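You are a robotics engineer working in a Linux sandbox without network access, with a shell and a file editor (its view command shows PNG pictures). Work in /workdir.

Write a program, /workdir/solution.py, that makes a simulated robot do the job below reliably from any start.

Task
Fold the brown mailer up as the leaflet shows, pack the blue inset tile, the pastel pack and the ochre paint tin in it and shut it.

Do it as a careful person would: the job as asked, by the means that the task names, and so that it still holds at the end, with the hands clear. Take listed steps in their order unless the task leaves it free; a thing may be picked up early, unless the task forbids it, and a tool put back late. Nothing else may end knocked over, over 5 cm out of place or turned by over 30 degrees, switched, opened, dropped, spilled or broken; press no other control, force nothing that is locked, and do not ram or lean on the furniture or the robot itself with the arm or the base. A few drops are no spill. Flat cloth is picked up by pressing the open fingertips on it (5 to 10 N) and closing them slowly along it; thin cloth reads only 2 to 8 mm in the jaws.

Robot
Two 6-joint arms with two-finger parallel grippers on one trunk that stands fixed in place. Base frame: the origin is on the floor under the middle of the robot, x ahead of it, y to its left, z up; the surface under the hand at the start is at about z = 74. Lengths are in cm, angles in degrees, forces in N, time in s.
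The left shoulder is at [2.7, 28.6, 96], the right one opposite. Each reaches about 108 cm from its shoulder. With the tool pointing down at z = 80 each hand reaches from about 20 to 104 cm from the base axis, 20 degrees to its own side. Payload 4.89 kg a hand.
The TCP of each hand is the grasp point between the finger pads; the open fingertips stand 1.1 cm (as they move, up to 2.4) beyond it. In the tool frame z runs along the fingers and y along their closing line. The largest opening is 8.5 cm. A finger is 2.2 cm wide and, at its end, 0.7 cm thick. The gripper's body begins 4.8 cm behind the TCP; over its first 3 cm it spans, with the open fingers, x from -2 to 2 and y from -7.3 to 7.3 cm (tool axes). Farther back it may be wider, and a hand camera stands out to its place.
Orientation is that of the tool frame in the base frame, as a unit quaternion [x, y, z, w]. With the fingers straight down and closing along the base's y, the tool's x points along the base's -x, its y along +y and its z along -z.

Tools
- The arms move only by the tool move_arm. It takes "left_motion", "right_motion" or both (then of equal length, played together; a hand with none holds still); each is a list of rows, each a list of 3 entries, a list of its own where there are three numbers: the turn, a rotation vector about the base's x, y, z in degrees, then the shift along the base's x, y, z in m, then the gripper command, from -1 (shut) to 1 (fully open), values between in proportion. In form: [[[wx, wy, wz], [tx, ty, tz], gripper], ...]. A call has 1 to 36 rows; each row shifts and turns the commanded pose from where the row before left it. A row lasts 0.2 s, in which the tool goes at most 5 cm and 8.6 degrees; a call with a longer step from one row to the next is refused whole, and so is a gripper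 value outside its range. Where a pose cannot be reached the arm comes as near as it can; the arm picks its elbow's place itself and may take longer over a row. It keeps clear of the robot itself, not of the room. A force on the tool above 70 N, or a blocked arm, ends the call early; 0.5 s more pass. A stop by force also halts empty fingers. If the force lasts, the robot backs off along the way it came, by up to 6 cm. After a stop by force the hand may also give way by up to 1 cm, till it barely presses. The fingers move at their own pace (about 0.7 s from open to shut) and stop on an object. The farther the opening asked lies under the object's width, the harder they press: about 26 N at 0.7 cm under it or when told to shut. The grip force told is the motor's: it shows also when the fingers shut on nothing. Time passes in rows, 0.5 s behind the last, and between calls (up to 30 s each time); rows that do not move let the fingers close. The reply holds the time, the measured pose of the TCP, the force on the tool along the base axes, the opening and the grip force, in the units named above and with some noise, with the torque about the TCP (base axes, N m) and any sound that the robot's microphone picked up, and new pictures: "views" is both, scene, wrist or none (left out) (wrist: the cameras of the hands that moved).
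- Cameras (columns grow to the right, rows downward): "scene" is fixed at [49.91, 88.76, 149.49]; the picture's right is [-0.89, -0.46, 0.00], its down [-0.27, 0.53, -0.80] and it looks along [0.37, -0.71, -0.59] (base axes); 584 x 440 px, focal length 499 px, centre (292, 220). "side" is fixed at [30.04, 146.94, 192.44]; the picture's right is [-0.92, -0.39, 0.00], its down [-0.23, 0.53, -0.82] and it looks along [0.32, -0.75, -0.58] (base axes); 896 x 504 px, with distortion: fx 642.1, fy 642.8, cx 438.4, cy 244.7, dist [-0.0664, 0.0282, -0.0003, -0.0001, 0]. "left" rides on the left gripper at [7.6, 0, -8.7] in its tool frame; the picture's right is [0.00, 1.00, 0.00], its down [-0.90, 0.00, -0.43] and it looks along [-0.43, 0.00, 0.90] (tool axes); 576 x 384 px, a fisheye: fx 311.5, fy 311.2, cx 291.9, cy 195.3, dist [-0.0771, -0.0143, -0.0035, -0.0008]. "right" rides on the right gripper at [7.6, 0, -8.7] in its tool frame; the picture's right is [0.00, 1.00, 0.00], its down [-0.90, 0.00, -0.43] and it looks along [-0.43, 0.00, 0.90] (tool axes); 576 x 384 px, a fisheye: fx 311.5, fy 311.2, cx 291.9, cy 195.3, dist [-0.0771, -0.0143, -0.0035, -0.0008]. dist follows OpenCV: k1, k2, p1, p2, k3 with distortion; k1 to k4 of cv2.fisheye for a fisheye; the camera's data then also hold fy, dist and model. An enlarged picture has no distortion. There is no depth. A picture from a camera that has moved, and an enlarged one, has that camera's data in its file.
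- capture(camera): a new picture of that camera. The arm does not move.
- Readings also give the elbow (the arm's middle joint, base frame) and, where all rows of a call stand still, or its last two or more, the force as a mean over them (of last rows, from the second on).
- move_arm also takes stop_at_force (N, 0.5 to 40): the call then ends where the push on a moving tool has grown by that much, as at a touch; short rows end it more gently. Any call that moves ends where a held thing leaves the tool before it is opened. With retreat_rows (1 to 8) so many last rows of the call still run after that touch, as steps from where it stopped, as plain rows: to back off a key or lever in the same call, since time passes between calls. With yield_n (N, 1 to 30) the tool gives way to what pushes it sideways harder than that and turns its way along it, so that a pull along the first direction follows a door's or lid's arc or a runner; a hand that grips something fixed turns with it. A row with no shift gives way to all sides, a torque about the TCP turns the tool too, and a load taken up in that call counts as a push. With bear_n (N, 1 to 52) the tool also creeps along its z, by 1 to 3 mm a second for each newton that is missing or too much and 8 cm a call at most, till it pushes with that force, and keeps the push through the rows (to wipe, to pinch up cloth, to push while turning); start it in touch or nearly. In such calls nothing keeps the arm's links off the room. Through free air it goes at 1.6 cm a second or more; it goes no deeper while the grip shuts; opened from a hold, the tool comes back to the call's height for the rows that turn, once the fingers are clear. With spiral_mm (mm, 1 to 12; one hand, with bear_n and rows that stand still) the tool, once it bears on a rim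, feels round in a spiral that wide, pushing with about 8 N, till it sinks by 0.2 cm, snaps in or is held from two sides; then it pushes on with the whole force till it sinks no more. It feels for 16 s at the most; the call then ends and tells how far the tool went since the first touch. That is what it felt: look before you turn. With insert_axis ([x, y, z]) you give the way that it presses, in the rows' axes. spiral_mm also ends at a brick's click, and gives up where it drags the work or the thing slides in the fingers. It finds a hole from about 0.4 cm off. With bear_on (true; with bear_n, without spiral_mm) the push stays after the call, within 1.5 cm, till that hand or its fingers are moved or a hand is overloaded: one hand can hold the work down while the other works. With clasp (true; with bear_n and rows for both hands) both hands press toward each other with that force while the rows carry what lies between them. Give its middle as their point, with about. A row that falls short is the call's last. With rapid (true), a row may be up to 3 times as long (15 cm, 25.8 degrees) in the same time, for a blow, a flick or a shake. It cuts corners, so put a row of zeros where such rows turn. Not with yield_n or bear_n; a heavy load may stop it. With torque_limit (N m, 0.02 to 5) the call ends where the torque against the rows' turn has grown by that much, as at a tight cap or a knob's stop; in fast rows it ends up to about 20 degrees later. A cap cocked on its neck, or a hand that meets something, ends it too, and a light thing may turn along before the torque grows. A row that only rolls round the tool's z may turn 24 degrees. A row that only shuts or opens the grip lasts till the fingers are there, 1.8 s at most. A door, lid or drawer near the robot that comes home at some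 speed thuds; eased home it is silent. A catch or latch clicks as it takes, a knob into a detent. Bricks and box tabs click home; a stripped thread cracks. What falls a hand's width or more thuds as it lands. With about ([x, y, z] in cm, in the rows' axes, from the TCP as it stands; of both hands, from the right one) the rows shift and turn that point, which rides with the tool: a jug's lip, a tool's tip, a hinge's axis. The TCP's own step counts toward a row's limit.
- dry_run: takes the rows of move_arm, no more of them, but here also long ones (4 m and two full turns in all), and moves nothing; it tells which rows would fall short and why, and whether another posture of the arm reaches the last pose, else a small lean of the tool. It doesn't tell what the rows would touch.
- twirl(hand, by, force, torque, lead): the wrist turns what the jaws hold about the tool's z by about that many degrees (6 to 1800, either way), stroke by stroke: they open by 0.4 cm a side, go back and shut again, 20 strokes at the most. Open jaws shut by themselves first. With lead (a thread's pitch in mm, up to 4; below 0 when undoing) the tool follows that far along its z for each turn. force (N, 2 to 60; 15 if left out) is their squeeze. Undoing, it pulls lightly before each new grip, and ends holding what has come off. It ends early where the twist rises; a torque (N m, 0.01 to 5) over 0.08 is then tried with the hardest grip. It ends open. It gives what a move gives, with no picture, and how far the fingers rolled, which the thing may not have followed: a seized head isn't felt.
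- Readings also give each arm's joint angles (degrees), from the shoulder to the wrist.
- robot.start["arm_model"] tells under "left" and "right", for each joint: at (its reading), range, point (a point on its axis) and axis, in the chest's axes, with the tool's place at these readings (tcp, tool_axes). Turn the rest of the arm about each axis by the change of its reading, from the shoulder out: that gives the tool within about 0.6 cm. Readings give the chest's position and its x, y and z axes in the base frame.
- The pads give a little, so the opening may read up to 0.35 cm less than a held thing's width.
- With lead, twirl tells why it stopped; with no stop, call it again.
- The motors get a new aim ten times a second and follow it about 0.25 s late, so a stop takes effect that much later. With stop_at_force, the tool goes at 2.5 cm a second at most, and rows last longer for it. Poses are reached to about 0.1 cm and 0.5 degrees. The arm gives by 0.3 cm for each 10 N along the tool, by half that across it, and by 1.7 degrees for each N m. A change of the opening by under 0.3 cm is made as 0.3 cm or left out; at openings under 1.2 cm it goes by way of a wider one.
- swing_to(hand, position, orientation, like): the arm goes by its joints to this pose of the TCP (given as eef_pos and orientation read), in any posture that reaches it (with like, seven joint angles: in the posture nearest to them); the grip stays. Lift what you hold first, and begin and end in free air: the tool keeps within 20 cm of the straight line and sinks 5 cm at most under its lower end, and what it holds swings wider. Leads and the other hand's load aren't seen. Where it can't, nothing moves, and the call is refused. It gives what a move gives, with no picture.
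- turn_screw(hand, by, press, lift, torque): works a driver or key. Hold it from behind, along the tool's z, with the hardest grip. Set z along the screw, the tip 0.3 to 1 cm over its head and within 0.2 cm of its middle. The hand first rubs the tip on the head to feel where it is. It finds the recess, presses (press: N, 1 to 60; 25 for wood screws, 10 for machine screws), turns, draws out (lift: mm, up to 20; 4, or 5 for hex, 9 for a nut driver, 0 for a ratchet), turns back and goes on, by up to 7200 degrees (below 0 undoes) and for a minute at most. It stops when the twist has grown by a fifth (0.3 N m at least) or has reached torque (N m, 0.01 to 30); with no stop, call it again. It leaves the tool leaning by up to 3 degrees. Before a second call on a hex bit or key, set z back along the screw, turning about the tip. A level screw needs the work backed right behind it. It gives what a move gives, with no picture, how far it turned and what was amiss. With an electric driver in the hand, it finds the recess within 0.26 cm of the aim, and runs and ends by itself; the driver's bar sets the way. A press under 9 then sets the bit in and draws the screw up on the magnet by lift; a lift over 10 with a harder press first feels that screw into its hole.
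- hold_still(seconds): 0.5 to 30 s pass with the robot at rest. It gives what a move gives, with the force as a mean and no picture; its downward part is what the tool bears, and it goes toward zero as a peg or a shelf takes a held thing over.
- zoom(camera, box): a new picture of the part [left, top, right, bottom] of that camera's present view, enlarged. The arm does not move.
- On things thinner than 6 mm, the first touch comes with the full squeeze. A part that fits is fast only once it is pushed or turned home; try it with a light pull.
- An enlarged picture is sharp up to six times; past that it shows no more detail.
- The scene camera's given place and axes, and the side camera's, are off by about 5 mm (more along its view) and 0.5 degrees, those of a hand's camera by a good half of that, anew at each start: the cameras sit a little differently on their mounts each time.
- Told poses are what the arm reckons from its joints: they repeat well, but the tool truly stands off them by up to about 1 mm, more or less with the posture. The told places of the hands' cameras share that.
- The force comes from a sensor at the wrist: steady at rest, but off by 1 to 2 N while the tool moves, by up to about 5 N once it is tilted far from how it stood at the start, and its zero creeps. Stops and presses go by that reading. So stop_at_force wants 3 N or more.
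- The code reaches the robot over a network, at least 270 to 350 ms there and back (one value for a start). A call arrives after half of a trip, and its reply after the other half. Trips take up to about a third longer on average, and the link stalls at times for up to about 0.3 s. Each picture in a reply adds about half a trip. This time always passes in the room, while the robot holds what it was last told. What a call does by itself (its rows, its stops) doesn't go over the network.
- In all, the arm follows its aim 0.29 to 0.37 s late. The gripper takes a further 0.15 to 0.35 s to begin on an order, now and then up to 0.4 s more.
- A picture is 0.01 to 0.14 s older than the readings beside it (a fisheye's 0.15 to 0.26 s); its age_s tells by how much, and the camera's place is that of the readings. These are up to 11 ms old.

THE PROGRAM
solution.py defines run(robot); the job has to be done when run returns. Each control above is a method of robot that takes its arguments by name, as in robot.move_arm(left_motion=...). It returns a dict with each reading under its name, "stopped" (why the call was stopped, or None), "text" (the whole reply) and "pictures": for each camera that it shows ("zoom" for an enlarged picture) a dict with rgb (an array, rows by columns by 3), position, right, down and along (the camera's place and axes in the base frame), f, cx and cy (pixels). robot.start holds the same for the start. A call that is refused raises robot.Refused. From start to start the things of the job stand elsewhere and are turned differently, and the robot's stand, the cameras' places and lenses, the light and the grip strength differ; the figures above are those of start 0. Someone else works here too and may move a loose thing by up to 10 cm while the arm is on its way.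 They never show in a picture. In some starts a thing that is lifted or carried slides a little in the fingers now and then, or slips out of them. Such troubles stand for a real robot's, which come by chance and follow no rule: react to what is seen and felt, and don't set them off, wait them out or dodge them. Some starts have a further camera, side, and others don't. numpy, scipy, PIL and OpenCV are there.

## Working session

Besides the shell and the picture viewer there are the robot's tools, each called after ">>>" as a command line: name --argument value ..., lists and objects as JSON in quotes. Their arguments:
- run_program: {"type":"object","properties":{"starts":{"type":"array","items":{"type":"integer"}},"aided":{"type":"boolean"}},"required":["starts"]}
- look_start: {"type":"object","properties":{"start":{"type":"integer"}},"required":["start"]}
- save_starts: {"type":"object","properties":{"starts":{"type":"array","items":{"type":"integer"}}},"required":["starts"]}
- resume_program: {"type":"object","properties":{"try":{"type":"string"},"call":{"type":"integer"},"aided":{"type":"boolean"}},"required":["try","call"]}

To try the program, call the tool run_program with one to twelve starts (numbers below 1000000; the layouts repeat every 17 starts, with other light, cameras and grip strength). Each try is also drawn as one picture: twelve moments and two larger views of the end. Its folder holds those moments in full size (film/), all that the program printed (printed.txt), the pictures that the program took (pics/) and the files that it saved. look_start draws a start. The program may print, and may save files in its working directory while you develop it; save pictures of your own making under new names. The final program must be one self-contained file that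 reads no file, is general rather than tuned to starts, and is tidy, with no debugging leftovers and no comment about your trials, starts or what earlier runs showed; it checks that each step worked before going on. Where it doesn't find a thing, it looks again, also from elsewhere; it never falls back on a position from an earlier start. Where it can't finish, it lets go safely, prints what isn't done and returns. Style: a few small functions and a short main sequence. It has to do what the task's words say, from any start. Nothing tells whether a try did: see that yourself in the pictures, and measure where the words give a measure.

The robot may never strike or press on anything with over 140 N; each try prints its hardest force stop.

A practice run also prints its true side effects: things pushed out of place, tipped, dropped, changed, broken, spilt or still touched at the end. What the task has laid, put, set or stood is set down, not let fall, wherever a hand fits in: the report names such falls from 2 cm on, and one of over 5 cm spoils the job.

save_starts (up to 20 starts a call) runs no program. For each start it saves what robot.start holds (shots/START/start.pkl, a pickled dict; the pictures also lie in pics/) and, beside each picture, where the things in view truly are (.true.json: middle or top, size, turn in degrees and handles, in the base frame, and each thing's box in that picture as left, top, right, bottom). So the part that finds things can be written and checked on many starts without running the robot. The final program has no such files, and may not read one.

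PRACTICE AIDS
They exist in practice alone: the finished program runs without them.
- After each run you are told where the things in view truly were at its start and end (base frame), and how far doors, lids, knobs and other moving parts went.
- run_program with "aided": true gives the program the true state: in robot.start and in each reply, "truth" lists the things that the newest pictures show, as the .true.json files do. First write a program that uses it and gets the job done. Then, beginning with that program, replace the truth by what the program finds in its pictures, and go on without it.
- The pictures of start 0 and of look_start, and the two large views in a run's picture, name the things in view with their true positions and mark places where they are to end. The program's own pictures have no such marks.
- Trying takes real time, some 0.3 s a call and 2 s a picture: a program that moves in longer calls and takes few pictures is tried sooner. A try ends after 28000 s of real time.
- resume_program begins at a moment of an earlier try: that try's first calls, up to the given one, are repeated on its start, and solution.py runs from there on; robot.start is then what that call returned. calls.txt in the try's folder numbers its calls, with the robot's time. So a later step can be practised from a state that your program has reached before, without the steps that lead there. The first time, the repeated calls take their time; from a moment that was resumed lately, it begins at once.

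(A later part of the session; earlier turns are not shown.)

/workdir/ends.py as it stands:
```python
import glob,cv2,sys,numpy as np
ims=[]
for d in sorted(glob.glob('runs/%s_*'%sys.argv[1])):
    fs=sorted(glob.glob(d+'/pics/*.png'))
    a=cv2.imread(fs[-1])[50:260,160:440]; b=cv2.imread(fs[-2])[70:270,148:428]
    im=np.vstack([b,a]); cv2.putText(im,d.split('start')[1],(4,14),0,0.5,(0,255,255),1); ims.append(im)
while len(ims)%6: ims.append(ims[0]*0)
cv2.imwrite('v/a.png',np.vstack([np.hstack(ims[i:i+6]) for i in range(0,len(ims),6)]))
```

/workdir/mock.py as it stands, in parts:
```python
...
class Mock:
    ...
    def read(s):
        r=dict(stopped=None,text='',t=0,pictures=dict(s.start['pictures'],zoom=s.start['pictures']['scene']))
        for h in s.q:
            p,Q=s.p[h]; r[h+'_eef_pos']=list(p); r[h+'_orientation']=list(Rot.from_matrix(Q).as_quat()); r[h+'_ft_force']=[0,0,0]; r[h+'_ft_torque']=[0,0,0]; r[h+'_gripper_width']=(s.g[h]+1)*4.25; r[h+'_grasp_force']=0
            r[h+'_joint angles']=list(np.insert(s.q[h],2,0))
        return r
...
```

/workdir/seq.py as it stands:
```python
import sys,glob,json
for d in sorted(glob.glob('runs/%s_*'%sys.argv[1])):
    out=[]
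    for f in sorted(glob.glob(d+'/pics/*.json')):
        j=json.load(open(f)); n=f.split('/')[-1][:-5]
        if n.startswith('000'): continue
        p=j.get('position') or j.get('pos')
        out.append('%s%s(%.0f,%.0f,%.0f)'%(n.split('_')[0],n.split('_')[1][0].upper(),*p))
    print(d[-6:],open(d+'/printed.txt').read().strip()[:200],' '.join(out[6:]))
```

>>> run_program --starts '[93713,93714,93715,93716,93717]'

```text
start 93713: the program ran to its end; ended at 797 s after 314 calls; force stops 0; side effects: none; picture: runs/079_start93713/film.png
truly, at the start (base frame, cm): brown mailer middle [70.1, -1.7, 74.1], turned -106.0 degrees; blue inset tile middle [64.7, 31.7, 74.8], turned -99.0 degrees; brown mailer inside top [70.5, -1.8, 74.3], turned -106.0 degrees; pastel pack middle [69.8, -35.2, 74.8], turned -17.0 degrees; ochre paint tin middle [79.4, -31.6, 74.8], turned -100.0 degrees; brown mailer left inner wall middle [75.7, 17.9, 74.1], turned to 0.0 degrees (shut 90.0, open 0.0); brown mailer left front ear middle [64.6, 13.3, 74.1], turned to -0.0 degrees (shut 90.0, open 0.0); brown mailer left wall top middle [74.8, 14.6, 74.1], turned to 0.0 degrees (shut 90.0, open 0.0); brown mailer right inner wall middle [64.4, -21.3, 74.1], turned to 0.0 degrees (shut 90.0, open 0.0); brown mailer left outer wall middle [73.8, 11.3, 74.1], turned to 0.0 degrees (shut 90.0, open 0.0); brown mailer right wall top middle [65.4, -18.0, 74.1], turned to 0.0 degrees (shut 90.0, open 0.0); brown mailer right back ear middle [75.6, -16.7, 74.1], turned to 0.0 degrees (shut 90.0, open 0.0); brown mailer right outer wall middle [66.3, -14.7, 74.1], turned to 0.0 degrees (shut 90.0, open 0.0); brown mailer right lid wing middle [85.2, -18.1, 74.1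], turned to 0.0 degrees (shut 90.0, open 0.0); brown mailer left back ear middle [82.7, 8.1, 74.1], turned to 0.0 degrees (shut 90.0, open 0.0); brown mailer front wall middle [60.9, 0.9, 74.1], turned to 0.0 degrees (shut 90.0, open 0.0)
truly, at the end (base frame, cm): brown mailer middle [67.6, -4.9, 74.1], turned -90.0 degrees; blue inset tile middle [65.0, -1.9, 75.1], turned -90.0 degrees; brown mailer inside top [68.0, -4.9, 74.3], turned -90.0 degrees; pastel pack middle [68.0, -8.3, 75.1], turned 0.0 degrees; brown mailer right wall top middle [67.6, -14.9, 80.4], turned to 91.5 degrees (shut 90.0, open 0.0); brown mailer left wall top middle [67.6, 5.1, 80.5], turned to 88.6 degrees (shut 90.0, open 0.0); brown mailer right outer wall middle [67.6, -15.3, 77.3], turned to 89.6 degrees (shut 90.0, open 0.0); brown mailer left outer wall middle [67.6, 5.4, 77.3], turned to 89.6 degrees (shut 90.0, open 0.0); brown mailer right inner wall middle [67.6, -14.5, 77.3], turned to 87.9 degrees (shut 90.0, open 0.0); brown mailer left front ear middle [64.1, 5.1, 77.2], turned to 89.7 degrees (shut 90.0, open 0.0); brown mailer right lid wing middle [67.6, -13.9, 77.9], turned to 95.1 degrees (shut 90.0, open 0.0); brown mailer left inner wall middle [67.6, 4.7, 77.4], turned to 90.8 degrees (shut 90.0, open 0.0); brown mailer left lid wing middle [67.6, 4.1, 77.9], turned to 94.0 degrees (shut 90.0, open 0.0); brown mailer left back ear middle [71.1, 5.1, 77.1], turned to 89.6 degrees (shut 90.0, open 0.0); brown mailer lid middle [67.6, -4.9, 80.2], turned to 91.1 degrees (shut 90.0, open 0.0); brown mailer front wall middle [61.2, -4.9, 77.3], turned to 89.4 degrees (shut 90.0, open 0.0)
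truly, parts that move: brown mailer left inner wall turns from 90 (shut) to 0 (open) degrees: 0 at the start, 0 to 110.8 on the way, 90.8 at the end; brown mailer left front ear turns from 90 (shut) to 0 (open) degrees: -0 at the start, -10.2 to 167.3 on the way, 89.7 at the end; brown mailer left wall top turns from 90 (shut) to 0 (open) degrees: 0 at the start, -0.2 to 98.9 on the way, 88.6 at the end; brown mailer right inner wall turns from 90 (shut) to 0 (open) degrees: 0 at the start, 0 to 109.5 on the way, 87.9 at the end; brown mailer left outer wall turns from 90 (shut) to 0 (open) degrees: 0 at the start, 0 to 90.4 on the way, 89.6 at the end; brown mailer right wall top turns from 90 (shut) to 0 (open) degrees: 0 at the start, -0.1 to 99.5 on the way, 91.5 at the end; brown mailer right back ear turns from 90 (shut) to 0 (open) degrees: 0 at the start, -48.2 to 150 on the way, 89.6 at the end; brown mailer right outer wall turns from 90 (shut) to 0 (open) degrees: 0 at the start, 0 to 90.4 on the way, 89.6 at the end

start 93714: the program ran to its end; ended at 701 s after 268 calls; force stops 0; side effects: none; picture: runs/079_start93714/film.png
truly, at the start (base frame, cm): brown mailer middle [69.8, -6.6, 74.1], turned -85.0 degrees; blue inset tile middle [67.7, 30.1, 74.8], turned -88.0 degrees; brown mailer inside top [70.2, -6.6, 74.3], turned -85.0 degrees; pastel pack middle [71.6, -40.9, 74.8], turned -16.0 degrees; ochre paint tin middle [91.8, -38.0, 74.8], turned -88.0 degrees; brown mailer right inner wall middle [71.6, -27.0, 74.1], turned to 0.0 degrees (shut 90.0, open 0.0); brown mailer left inner wall middle [67.9, 13.7, 74.1], turned to 0.0 degrees (shut 90.0, open 0.0); brown mailer right front ear middle [61.5, -20.3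, 74.1], turned to -0.0 degrees (shut 90.0, open 0.0); brown mailer right wall top middle [71.3, -23.6, 74.1], turned to 0.0 degrees (shut 90.0, open 0.0); brown mailer left wall top middle [68.2, 10.3, 74.1], turned to 0.0 degrees (shut 90.0, open 0.0); brown mailer left front ear middle [59.2, 5.3, 74.1], turned to -0.0 degrees (shut 90.0, open 0.0); brown mailer right outer wall middle [71.0, -20.1, 74.1], turned to 0.0 degrees (shut 90.0, open 0.0); brown mailer left outer wall middle [68.5, 6.8, 74.1], turned to 0.0 degrees (shut 90.0, open 0.0); brown mailer right back ear middle [80.3, -18.6, 74.1], turned to 0.0 degrees (shut 90.0, open 0.0); brown mailer left back ear middle [78.0, 7.0, 74.1], turned to 0.0 degrees (shut 90.0, open 0.0); brown mailer front wall middle [60.3, -7.5, 74.1], turned to 0.0 degrees (shut 90.0, open 0.0)
truly, at the end (base frame, cm): brown mailer middle [67.2, -4.2, 74.1], turned -90.0 degrees; blue inset tile middle [64.5, -1.3, 75.1], turned -90.0 degrees; brown mailer inside top [67.6, -4.2, 74.3], turned -90.0 degrees; pastel pack middle [67.6, -7.6, 75.1], turned 0.0 degrees; ochre paint tin middle [70.3, -1.3, 75.1], turned -101.0 degrees; brown mailer right wall top middle [67.1, -14.3, 80.5], turned to 87.6 degrees (shut 90.0, open 0.0); brown mailer left wall top middle [67.2, 5.8, 80.5], turned to 87.7 degrees (shut 90.0, open 0.0); brown mailer right outer wall middle [67.1, -14.6, 77.3], turned to 89.6 degrees (shut 90.0, open 0.0); brown mailer right front ear middle [63.6, -14.2, 77.2], turned to 89.6 degrees (shut 90.0, open 0.0); brown mailer left outer wall middle [67.2, 6.1, 77.3], turned to 89.6 degrees (shut 90.0, open 0.0); brown mailer left front ear middle [63.6, 5.8, 77.2], turned to 89.6 degrees (shut 90.0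, open 0.0); brown mailer right inner wall middle [67.1, -13.9, 77.4], turned to 91.7 degrees (shut 90.0, open 0.0); brown mailer right lid wing middle [67.1, -13.3, 77.9], turned to 93.0 degrees (shut 90.0, open 0.0); brown mailer left inner wall middle [67.2, 5.4, 77.4], turned to 91.6 degrees (shut 90.0, open 0.0); brown mailer left lid wing middle [67.2, 4.9, 77.9], turned to 92.7 degrees (shut 90.0, open 0.0); brown mailer right back ear middle [70.6, -14.3, 77.1], turned to 89.6 degrees (shut 90.0, open 0.0)
truly, parts that move: brown mailer right inner wall turns from 90 (shut) to 0 (open) degrees: 0 at the start, 0 to 109.8 on the way, 91.7 at the end; brown mailer left inner wall turns from 90 (shut) to 0 (open) degrees: 0 at the start, 0 to 109.3 on the way, 91.6 at the end; brown mailer right front ear turns from 90 (shut) to 0 (open) degrees: -0 at the start, -4.1 to 160.4 on the way, 89.6 at the end; brown mailer right wall top turns from 90 (shut) to 0 (open) degrees: 0 at the start, -0.2 to 99.4 on the way, 87.6 at the end; brown mailer left wall top turns from 90 (shut) to 0 (open) degrees: 0 at the start, -0.1 to 99.5 on the way, 87.7 at the end; brown mailer left front ear turns from 90 (shut) to 0 (open) degrees: -0 at the start, -4.1 to 156.2 on the way, 89.6 at the end; brown mailer right outer wall turns from 90 (shut) to 0 (open) degrees: 0 at the start, 0 to 90.4 on the way, 89.6 at the end; brown mailer left outer wall turns from 90 (shut) to 0 (open) degrees: 0 at the start, 0 to 90.4 on the way, 89.6 at the end

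start 93715: the program ran to its end; ended at 730 s after 280 calls; force stops 0; side effects: none; picture: runs/079_start93715/film.png
truly, at the start (base frame, cm): brown mailer middle [72.3, -4.6, 74.1], turned -86.0 degrees; blue inset tile middle [83.7, 33.7, 74.8], turned -73.0 degrees; brown mailer inside top [72.7, -4.5, 74.3], turned -86.0 degrees; pastel pack middle [74.2, -35.4, 74.8], turned 19.0 degrees; ochre paint tin middle [85.8, -34.0, 74.8], turned -63.0 degrees; brown mailer right inner wall middle [73.7, -24.9, 74.1], turned to 0.0 degrees (shut 90.0, open 0.0); brown mailer right front ear middle [63.8, -18.0, 74.1], turned to -0.0 degrees (shut 90.0, open 0.0); brown mailer right wall top middle [73.5, -21.5, 74.1], turned to 0.0 degrees (shut 90.0, open 0.0); brown mailer right outer wall middle [73.2, -18.0, 74.1], turned to 0.0 degrees (shut 90.0, open 0.0); brown mailer left front ear middle [62.0, 7.6, 74.1], turned to -0.0 degrees (shut 90.0, open 0.0); brown mailer left inner wall middle [70.9, 15.8, 74.1], turned to 0.0 degrees (shut 90.0, open 0.0); brown mailer left wall top middle [71.2, 12.4, 74.1], turned to 0.0 degrees (shut 90.0, open 0.0); brown mailer right back ear middle [82.6, -16.8, 74.1], turned to 0.0 degrees (shut 90.0, open 0.0); brown mailer left outer wall middle [71.4, 8.9, 74.1], turned to 0.0 degrees (shut 90.0, open 0.0); brown mailer front wall middle [62.8, -5.2, 74.1], turned to 0.0 degrees (shut 90.0, open 0.0); brown mailer left back ear middle [80.9, 8.9, 74.1], turned to 0.0 degrees (shut 90.0, open 0.0)
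truly, at the end (base frame, cm): brown mailer middle [67.1, -4.4, 74.1], turned -89.0 degrees; blue inset tile middle [64.6, -1.6, 75.1], turned -89.0 degrees; brown mailer inside top [67.5, -4.4, 74.3], turned -89.0 degrees; pastel pack middle [67.5, -7.8, 75.1], turned 1.0 degrees; ochre paint tin middle [69.9, -1.3, 75.1], turned -76.0 degrees; brown mailer right wall top middle [67.3, -14.4, 80.5], turned to 88.0 degrees (shut 90.0, open 0.0); brown mailer left wall top middle [66.9, 5.6, 80.5], turned to 87.9 degrees (shut 90.0, open 0.0); brown mailer right outer wall middle [67.3, -14.8, 77.3], turned to 89.6 degrees (shut 90.0, open 0.0); brown mailer right front ear middle [63.7, -14.5, 77.2], turned to 89.6 degrees (shut 90.0, open 0.0); brown mailer left outer wall middle [66.9, 5.9, 77.3], turned to 89.6 degrees (shut 90.0, open 0.0); brown mailer left front ear middle [63.4, 5.5, 77.2], turned to 89.6 degrees (shut 90.0, open 0.0); brown mailer right inner wall middle [67.3, -14.1, 77.4], turned to 91.3 degrees (shut 90.0, open 0.0); brown mailer right lid wing middle [67.3, -13.5, 77.9], turned to 92.6 degrees (shut 90.0, open 0.0); brown mailer left inner wall middle [66.9, 5.2, 77.4], turned to 91.5 degrees (shut 90.0, open 0.0); brown mailer left lid wing middle [66.9, 4.7, 77.9], turned to 92.2 degrees (shut 90.0, open 0.0); brown mailer right back ear middle [70.7, -14.4, 77.1], turned to 89.6 degrees (shut 90.0, open 0.0)
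truly, parts that move: brown mailer right inner wall turns from 90 (shut) to 0 (open) degrees: 0 at the start, 0 to 108.5 on the way, 91.3 at the end; brown mailer right front ear turns from 90 (shut) to 0 (open) degrees: -0 at the start, -6.4 to 158.8 on the way, 89.6 at the end; brown mailer right wall top turns from 90 (shut) to 0 (open) degrees: 0 at the start, -0.1 to 99.4 on the way, 88 at the end; brown mailer right outer wall turns from 90 (shut) to 0 (open) degrees: 0 at the start, 0 to 90.4 on the way, 89.6 at the end; brown mailer left front ear turns from 90 (shut) to 0 (open) degrees: -0 at the start, -6.4 to 158.6 on the way, 89.6 at the end; brown mailer left inner wall turns from 90 (shut) to 0 (open) degrees: 0 at the start, 0 to 109.1 on the way, 91.5 at the end; brown mailer left wall top turns from 90 (shut) to 0 (open) degrees: 0 at the start, -0.2 to 99 on the way, 87.9 at the end; brown mailer right back ear turns from 90 (shut) to 0 (open) degrees: 0 at the start, -53.8 to 147.8 on the way, 89.6 at the end

start 93716: the program ran to its end; ended at 792 s after 307 calls; force stops 0; side effects: none; picture: runs/079_start93716/film.png
truly, at the start (base frame, cm): brown mailer middle [71.8, -5.8, 74.1], turned -67.0 degrees; blue inset tile middle [71.3, 36.5, 74.8], turned -48.0 degrees; brown mailer inside top [72.1, -5.7, 74.3], turned -67.0 degrees; pastel pack middle [73.9, -34.0, 74.8], turned -18.0 degrees; ochre paint tin middle [94.9, -19.9, 74.8], turned -124.0 degrees; brown mailer right front ear middle [68.1, -21.4, 74.1], turned to -0.0 degrees (shut 90.0, open 0.0); brown mailer left inner wall middle [63.8, 13.0, 74.1], turned to 0.0 degrees (shut 90.0, open 0.0); brown mailer right inner wall middle [79.7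, -24.6, 74.1], turned to 0.0 degrees (shut 90.0, open 0.0); brown mailer right wall top middle [78.4, -21.5, 74.1], turned to 0.0 degrees (shut 90.0, open 0.0); brown mailer left wall top middle [65.1, 9.8, 74.1], turned to 0.0 degrees (shut 90.0, open 0.0); brown mailer right outer wall middle [77.0, -18.3, 74.1], turned to 0.0 degrees (shut 90.0, open 0.0); brown mailer left back ear middle [75.4, 9.7, 74.1], turned to 0.0 degrees (shut 90.0, open 0.0); brown mailer left outer wall middle [66.5, 6.6, 74.1], turned to 0.0 degrees (shut 90.0, open 0.0); brown mailer left lid wing middle [84.8, 12.3, 74.1], turned to 0.0 degrees (shut 90.0, open 0.0); brown mailer front wall middle [63.0, -9.6, 74.1], turned to 0.0 degrees (shut 90.0, open 0.0); brown mailer left front ear middle [58.1, 2.3, 74.1], turned to -0.0 degrees (shut 90.0, open 0.0)
truly, at the end (base frame, cm): brown mailer middle [67.9, -4.7, 74.1], turned -89.0 degrees; blue inset tile middle [65.2, -1.7, 75.1], turned 2.0 degrees; brown mailer inside top [68.3, -4.7, 74.3], turned -89.0 degrees; pastel pack middle [68.4, -7.9, 75.1], turned 1.0 degrees; ochre paint tin middle [70.9, -1.5, 75.1], turned -133.0 degrees; brown mailer right wall top middle [68.1, -14.7, 80.5], turned to 88.8 degrees (shut 90.0, open 0.0); brown mailer left wall top middle [67.8, 5.3, 80.5], turned to 86.4 degrees (shut 90.0, open 0.0); brown mailer right outer wall middle [68.1, -15.0, 77.3], turned to 89.6 degrees (shut 90.0, open 0.0); brown mailer right front ear middle [64.5, -14.7, 77.2], turned to 89.6 degrees (shut 90.0, open 0.0); brown mailer right inner wall middle [68.0, -14.3, 77.4], turned to 90.5 degrees (shut 90.0, open 0.0); brown mailer right lid wing middle [68.0, -13.7, 77.9], turned to 94.2 degrees (shut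 90.0, open 0.0); brown mailer left outer wall middle [67.8, 5.7, 77.3], turned to 89.6 degrees (shut 90.0, open 0.0); brown mailer left front ear middle [64.2, 5.3, 77.2], turned to 89.6 degrees (shut 90.0, open 0.0); brown mailer right back ear middle [71.5, -14.6, 77.1], turned to 89.6 degrees (shut 90.0, open 0.0); brown mailer left inner wall middle [67.8, 5.0, 77.4], turned to 92.9 degrees (shut 90.0, open 0.0); brown mailer left lid wing middle [67.8, 4.4, 77.9], turned to 93.3 degrees (shut 90.0, open 0.0)
truly, parts that move: brown mailer right front ear turns from 90 (shut) to 0 (open) degrees: -0 at the start, -3.9 to 159.3 on the way, 89.6 at the end; brown mailer left inner wall turns from 90 (shut) to 0 (open) degrees: 0 at the start, 0 to 100.6 on the way, 92.9 at the end; brown mailer right inner wall turns from 90 (shut) to 0 (open) degrees: 0 at the start, 0 to 110.2 on the way, 90.5 at the end; brown mailer right wall top turns from 90 (shut) to 0 (open) degrees: 0 at the start, -0.2 to 99 on the way, 88.8 at the end; brown mailer left wall top turns from 90 (shut) to 0 (open) degrees: 0 at the start, -0.2 to 98.7 on the way, 86.4 at the end; brown mailer right outer wall turns from 90 (shut) to 0 (open) degrees: 0 at the start, 0 to 90.4 on the way, 89.6 at the end; brown mailer left back ear turns from 90 (shut) to 0 (open) degrees: 0 at the start, -24.9 to 145.5 on the way, 89.6 at the end; brown mailer left outer wall turns from 90 (shut) to 0 (open) degrees: 0 at the start, 0 to 90.4 on the way, 89.6 at the end

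start 93717: the program ran to its end; ended at 738 s after 290 calls; force stops 0; side effects: none; picture: runs/079_start93717/film.png
truly, at the start (base frame, cm): brown mailer middle [71.9, -5.0, 74.1], turned -67.0 degrees; blue inset tile middle [75.2, 29.1, 74.8], turned -71.0 degrees; brown mailer inside top [72.2, -4.8, 74.3], turned -67.0 degrees; pastel pack middle [74.9, -43.3, 74.8], turned 18.0 degrees; ochre paint tin middle [86.3, -39.0, 74.8], turned -103.0 degrees; brown mailer left inner wall middle [63.9, 13.8, 74.1], turned to 0.0 degrees (shut 90.0, open 0.0); brown mailer left front ear middle [58.2, 3.2, 74.1], turned to -0.0 degrees (shut 90.0, open 0.0); brown mailer left wall top middle [65.3, 10.7, 74.1], turned to 0.0 degrees (shut 90.0, open 0.0); brown mailer left outer wall middle [66.6, 7.5, 74.1], turned to 0.0 degrees (shut 90.0, open 0.0); brown mailer right front ear middle [68.2, -20.5, 74.1], turned to -0.0 degrees (shut 90.0, open 0.0); brown mailer left back ear middle [75.5, 10.5, 74.1], turned to 0.0 degrees (shut 90.0, open 0.0); brown mailer front wall middle [63.1, -8.7, 74.1], turned to 0.0 degrees (shut 90.0, open 0.0); brown mailer right inner wall middle [79.8, -23.8, 74.1], turned to 0.0 degrees (shut 90.0, open 0.0); brown mailer right wall top middle [78.5, -20.6, 74.1], turned to 0.0 degrees (shut 90.0, open 0.0); brown mailer right outer wall middle [77.1, -17.4, 74.1], turned to 0.0 degrees (shut 90.0, open 0.0); brown mailer back wall middle [80.7, -1.3, 74.1], turned to -0.0 degrees (shut 90.0, open 0.0)
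truly, at the end (base frame, cm): brown mailer middle [67.7, -4.4, 74.1], turned -89.0 degrees; blue inset tile middle [64.9, -1.4, 75.1], turned -89.0 degrees; brown mailer inside top [68.1, -4.4, 74.3], turned -89.0 degrees; pastel pack middle [68.1, -7.7, 75.1], turned 0.0 degrees; ochre paint tin middle [70.5, -1.4, 75.1], turned -116.0 degrees; brown mailer right wall top middle [67.8, -14.4, 80.5], turned to 90.3 degrees (shut 90.0, open 0.0); brown mailer left wall top middle [67.6, 5.7, 80.5], turned to 88.7 degrees (shut 90.0, open 0.0); brown mailer right outer wall middle [67.8, -14.7, 77.3], turned to 89.6 degrees (shut 90.0, open 0.0); brown mailer right front ear middle [64.2, -14.4, 77.2], turned to 89.6 degrees (shut 90.0, open 0.0); brown mailer left outer wall middle [67.6, 6.0, 77.3], turned to 89.6 degrees (shut 90.0, open 0.0); brown mailer left front ear middle [64.0, 5.6, 77.2], turned to 89.6 degrees (shut 90.0, open 0.0); brown mailer right inner wall middle [67.8, -14.0, 77.3], turned to 89.1 degrees (shut 90.0, open 0.0); brown mailer right lid wing middle [67.8, -13.4, 77.9], turned to 92.7 degrees (shut 90.0, open 0.0); brown mailer left inner wall middle [67.6, 5.3, 77.4], turned to 90.6 degrees (shut 90.0, open 0.0); brown mailer left lid wing middle [67.6, 4.7, 77.9], turned to 93.1 degrees (shut 90.0, open 0.0); brown mailer right back ear middle [71.3, -14.3, 77.1], turned to 89.6 degrees (shut 90.0, open 0.0)
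truly, parts that move: brown mailer left inner wall turns from 90 (shut) to 0 (open) degrees: 0 at the start, 0 to 109 on the way, 90.6 at the end; brown mailer left front ear turns from 90 (shut) to 0 (open) degrees: -0 at the start, -5.6 to 156.3 on the way, 89.6 at the end; brown mailer left wall top turns from 90 (shut) to 0 (open) degrees: 0 at the start, -0.2 to 99.5 on the way, 88.7 at the end; brown mailer left outer wall turns from 90 (shut) to 0 (open) degrees: 0 at the start, 0 to 90.4 on the way, 89.6 at the end; brown mailer right front ear turns from 90 (shut) to 0 (open) degrees: -0 at the start, -5.6 to 161.4 on the way, 89.6 at the end; brown mailer left back ear turns from 90 (shut) to 0 (open) degrees: 0 at the start, -29.1 to 146.7 on the way, 89.6 at the end; brown mailer front wall turns from 90 (shut) to 0 (open) degrees: 0 at the start, 0 to 137.5 on the way, 89.3 at the end; brown mailer right inner wall turns from 90 (shut) to 0 (open) degrees: 0 at the start, 0 to 100 on the way, 89.1 at the end
```

```bash
cd /workdir && python3 seq.py 079 | sed -E 's/[0-9]+[LR]\(66,-?22,11[23]\) //g; s/,[0-9]+\)/)/g' ; cat runs/079_*/printed.txt; python3 ends.py 079; cmp solution.py runs/079_start93717/solution.py && cmp solution.py runs/076_start93701/solution.py && echo "same file"; grep -n "open(\|truth\|pickle\|print(\|start[0-9]\|trial" solution.py; grep -n "#" solution.py | grep -v -- "-----"; python3 - <<'E'
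import ast,re
s=open('/workdir/solution.py').read(); t=ast.parse(s)
names=[n.name for n in ast.walk(t) if isinstance(n,ast.FunctionDef)]+[x.id for n in t.body if isinstance(n,ast.Assign) for g in n.targets for x in ast.walk(g) if isinstance(x,ast.Name)]
print('unused:',[n for n in set(names) if len(re.findall(r'\b'+n+r'\b',s))<2])
E
```

```text
t93713  013R(64,-35) 015R(67,-34) 017R(74,-32) 030R(59,-32) 033R(60,-32) 046L(57,33) 048L(57,33) 159L(59,17) 175L(60,18) 216R(60,-27) 239R(67,-37) 241R(70,-37) 254R(59,-6) 257L(60,39) 259L(61,39) 272L(59,-3) 275R(59,-38) 277R(60,-38) 290R(59,-6) 364L(64,20)
t93714  020R(65,-22) 106L(59,17) 123L(60,19) 163R(59,-26) 187R(77,-42) 189R(80,-41) 191R(86,-35) 205R(58,-6) 208L(60,30) 210L(60,30) 223L(58,-2) 226R(60,-38) 228R(62,-38) 241R(58,-6) 314L(63,21)
t93715  013R(64,-39) 015R(65,-38) 017R(60,-36) 122L(58,17) 138L(59,18) 178R(60,-27) 202R(71,-38) 204R(74,-37) 217R(58,-6) 221L(76,31) 223L(76,32) 236L(59,-2) 239R(62,-46) 241R(64,-45) 254R(58,-6) 327L(63,21)
t93716  013R(80,-22) 015R(83,-22) 028R(63,-30) 030R(64,-31) 151L(59,17) 167L(59,18) 207R(61,-27) 231R(70,-42) 233R(74,-42) 246R(59,-7) 249L(66,42) 251L(66,42) 264L(59,-3) 267R(63,-41) 270R(65,-41) 282R(59,-6) 355L(64,20)
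t93717  132L(59,17) 149L(60,19) 188R(60,-27) 212R(72,-44) 214R(74,-39) 227R(59,-6) 231L(68,27) 233L(68,27) 246L(59,-2) 249R(64,-47) 251R(65,-46) 264R(59,-6) 337L(64,21)
same file
1041:        print(f"Stopped, because {trouble}. Not done: {', '.join(to_do)}.")
188:# solids: convex parts in the thing's frame; colour: the channel that outweighs another, and by
189:# what share at the least and for certain; headings: those that the thing is looked for in;
190:# share: how much of the solids' outlines has to show.
718:# Where the fingertips stand for a look at the table: x, y, forward slant and spin.
771:# u, v: the place in the mailer; forward: the fingers' slant, which keeps the hand off the lid;
772:# symmetry: the turn after which the item looks the same.
unused: ['run', '__init__']
```

View /workdir/v/a.png

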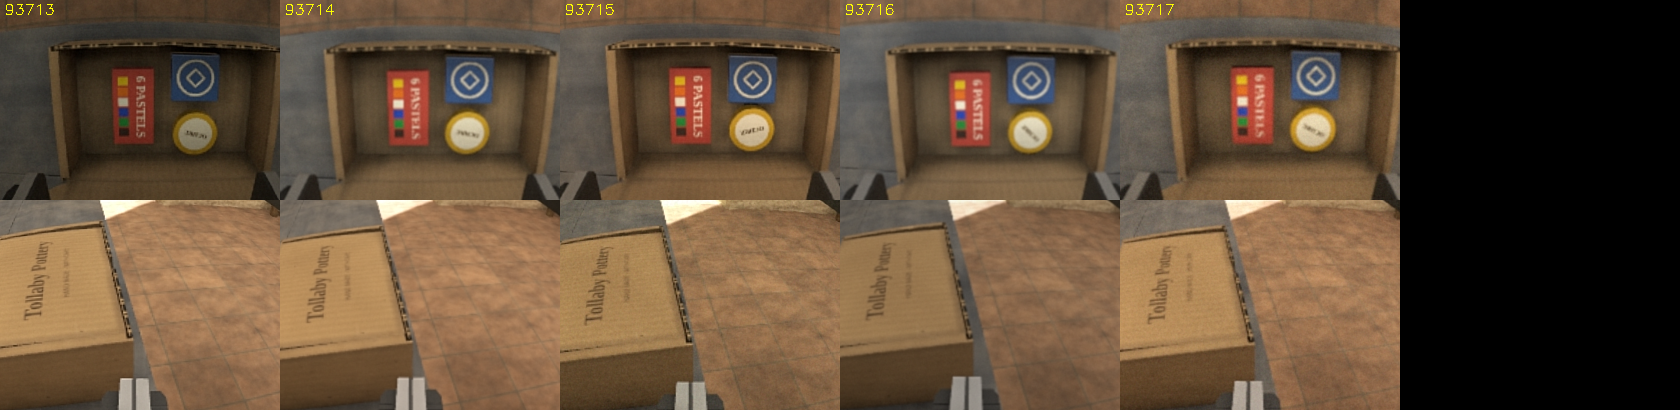

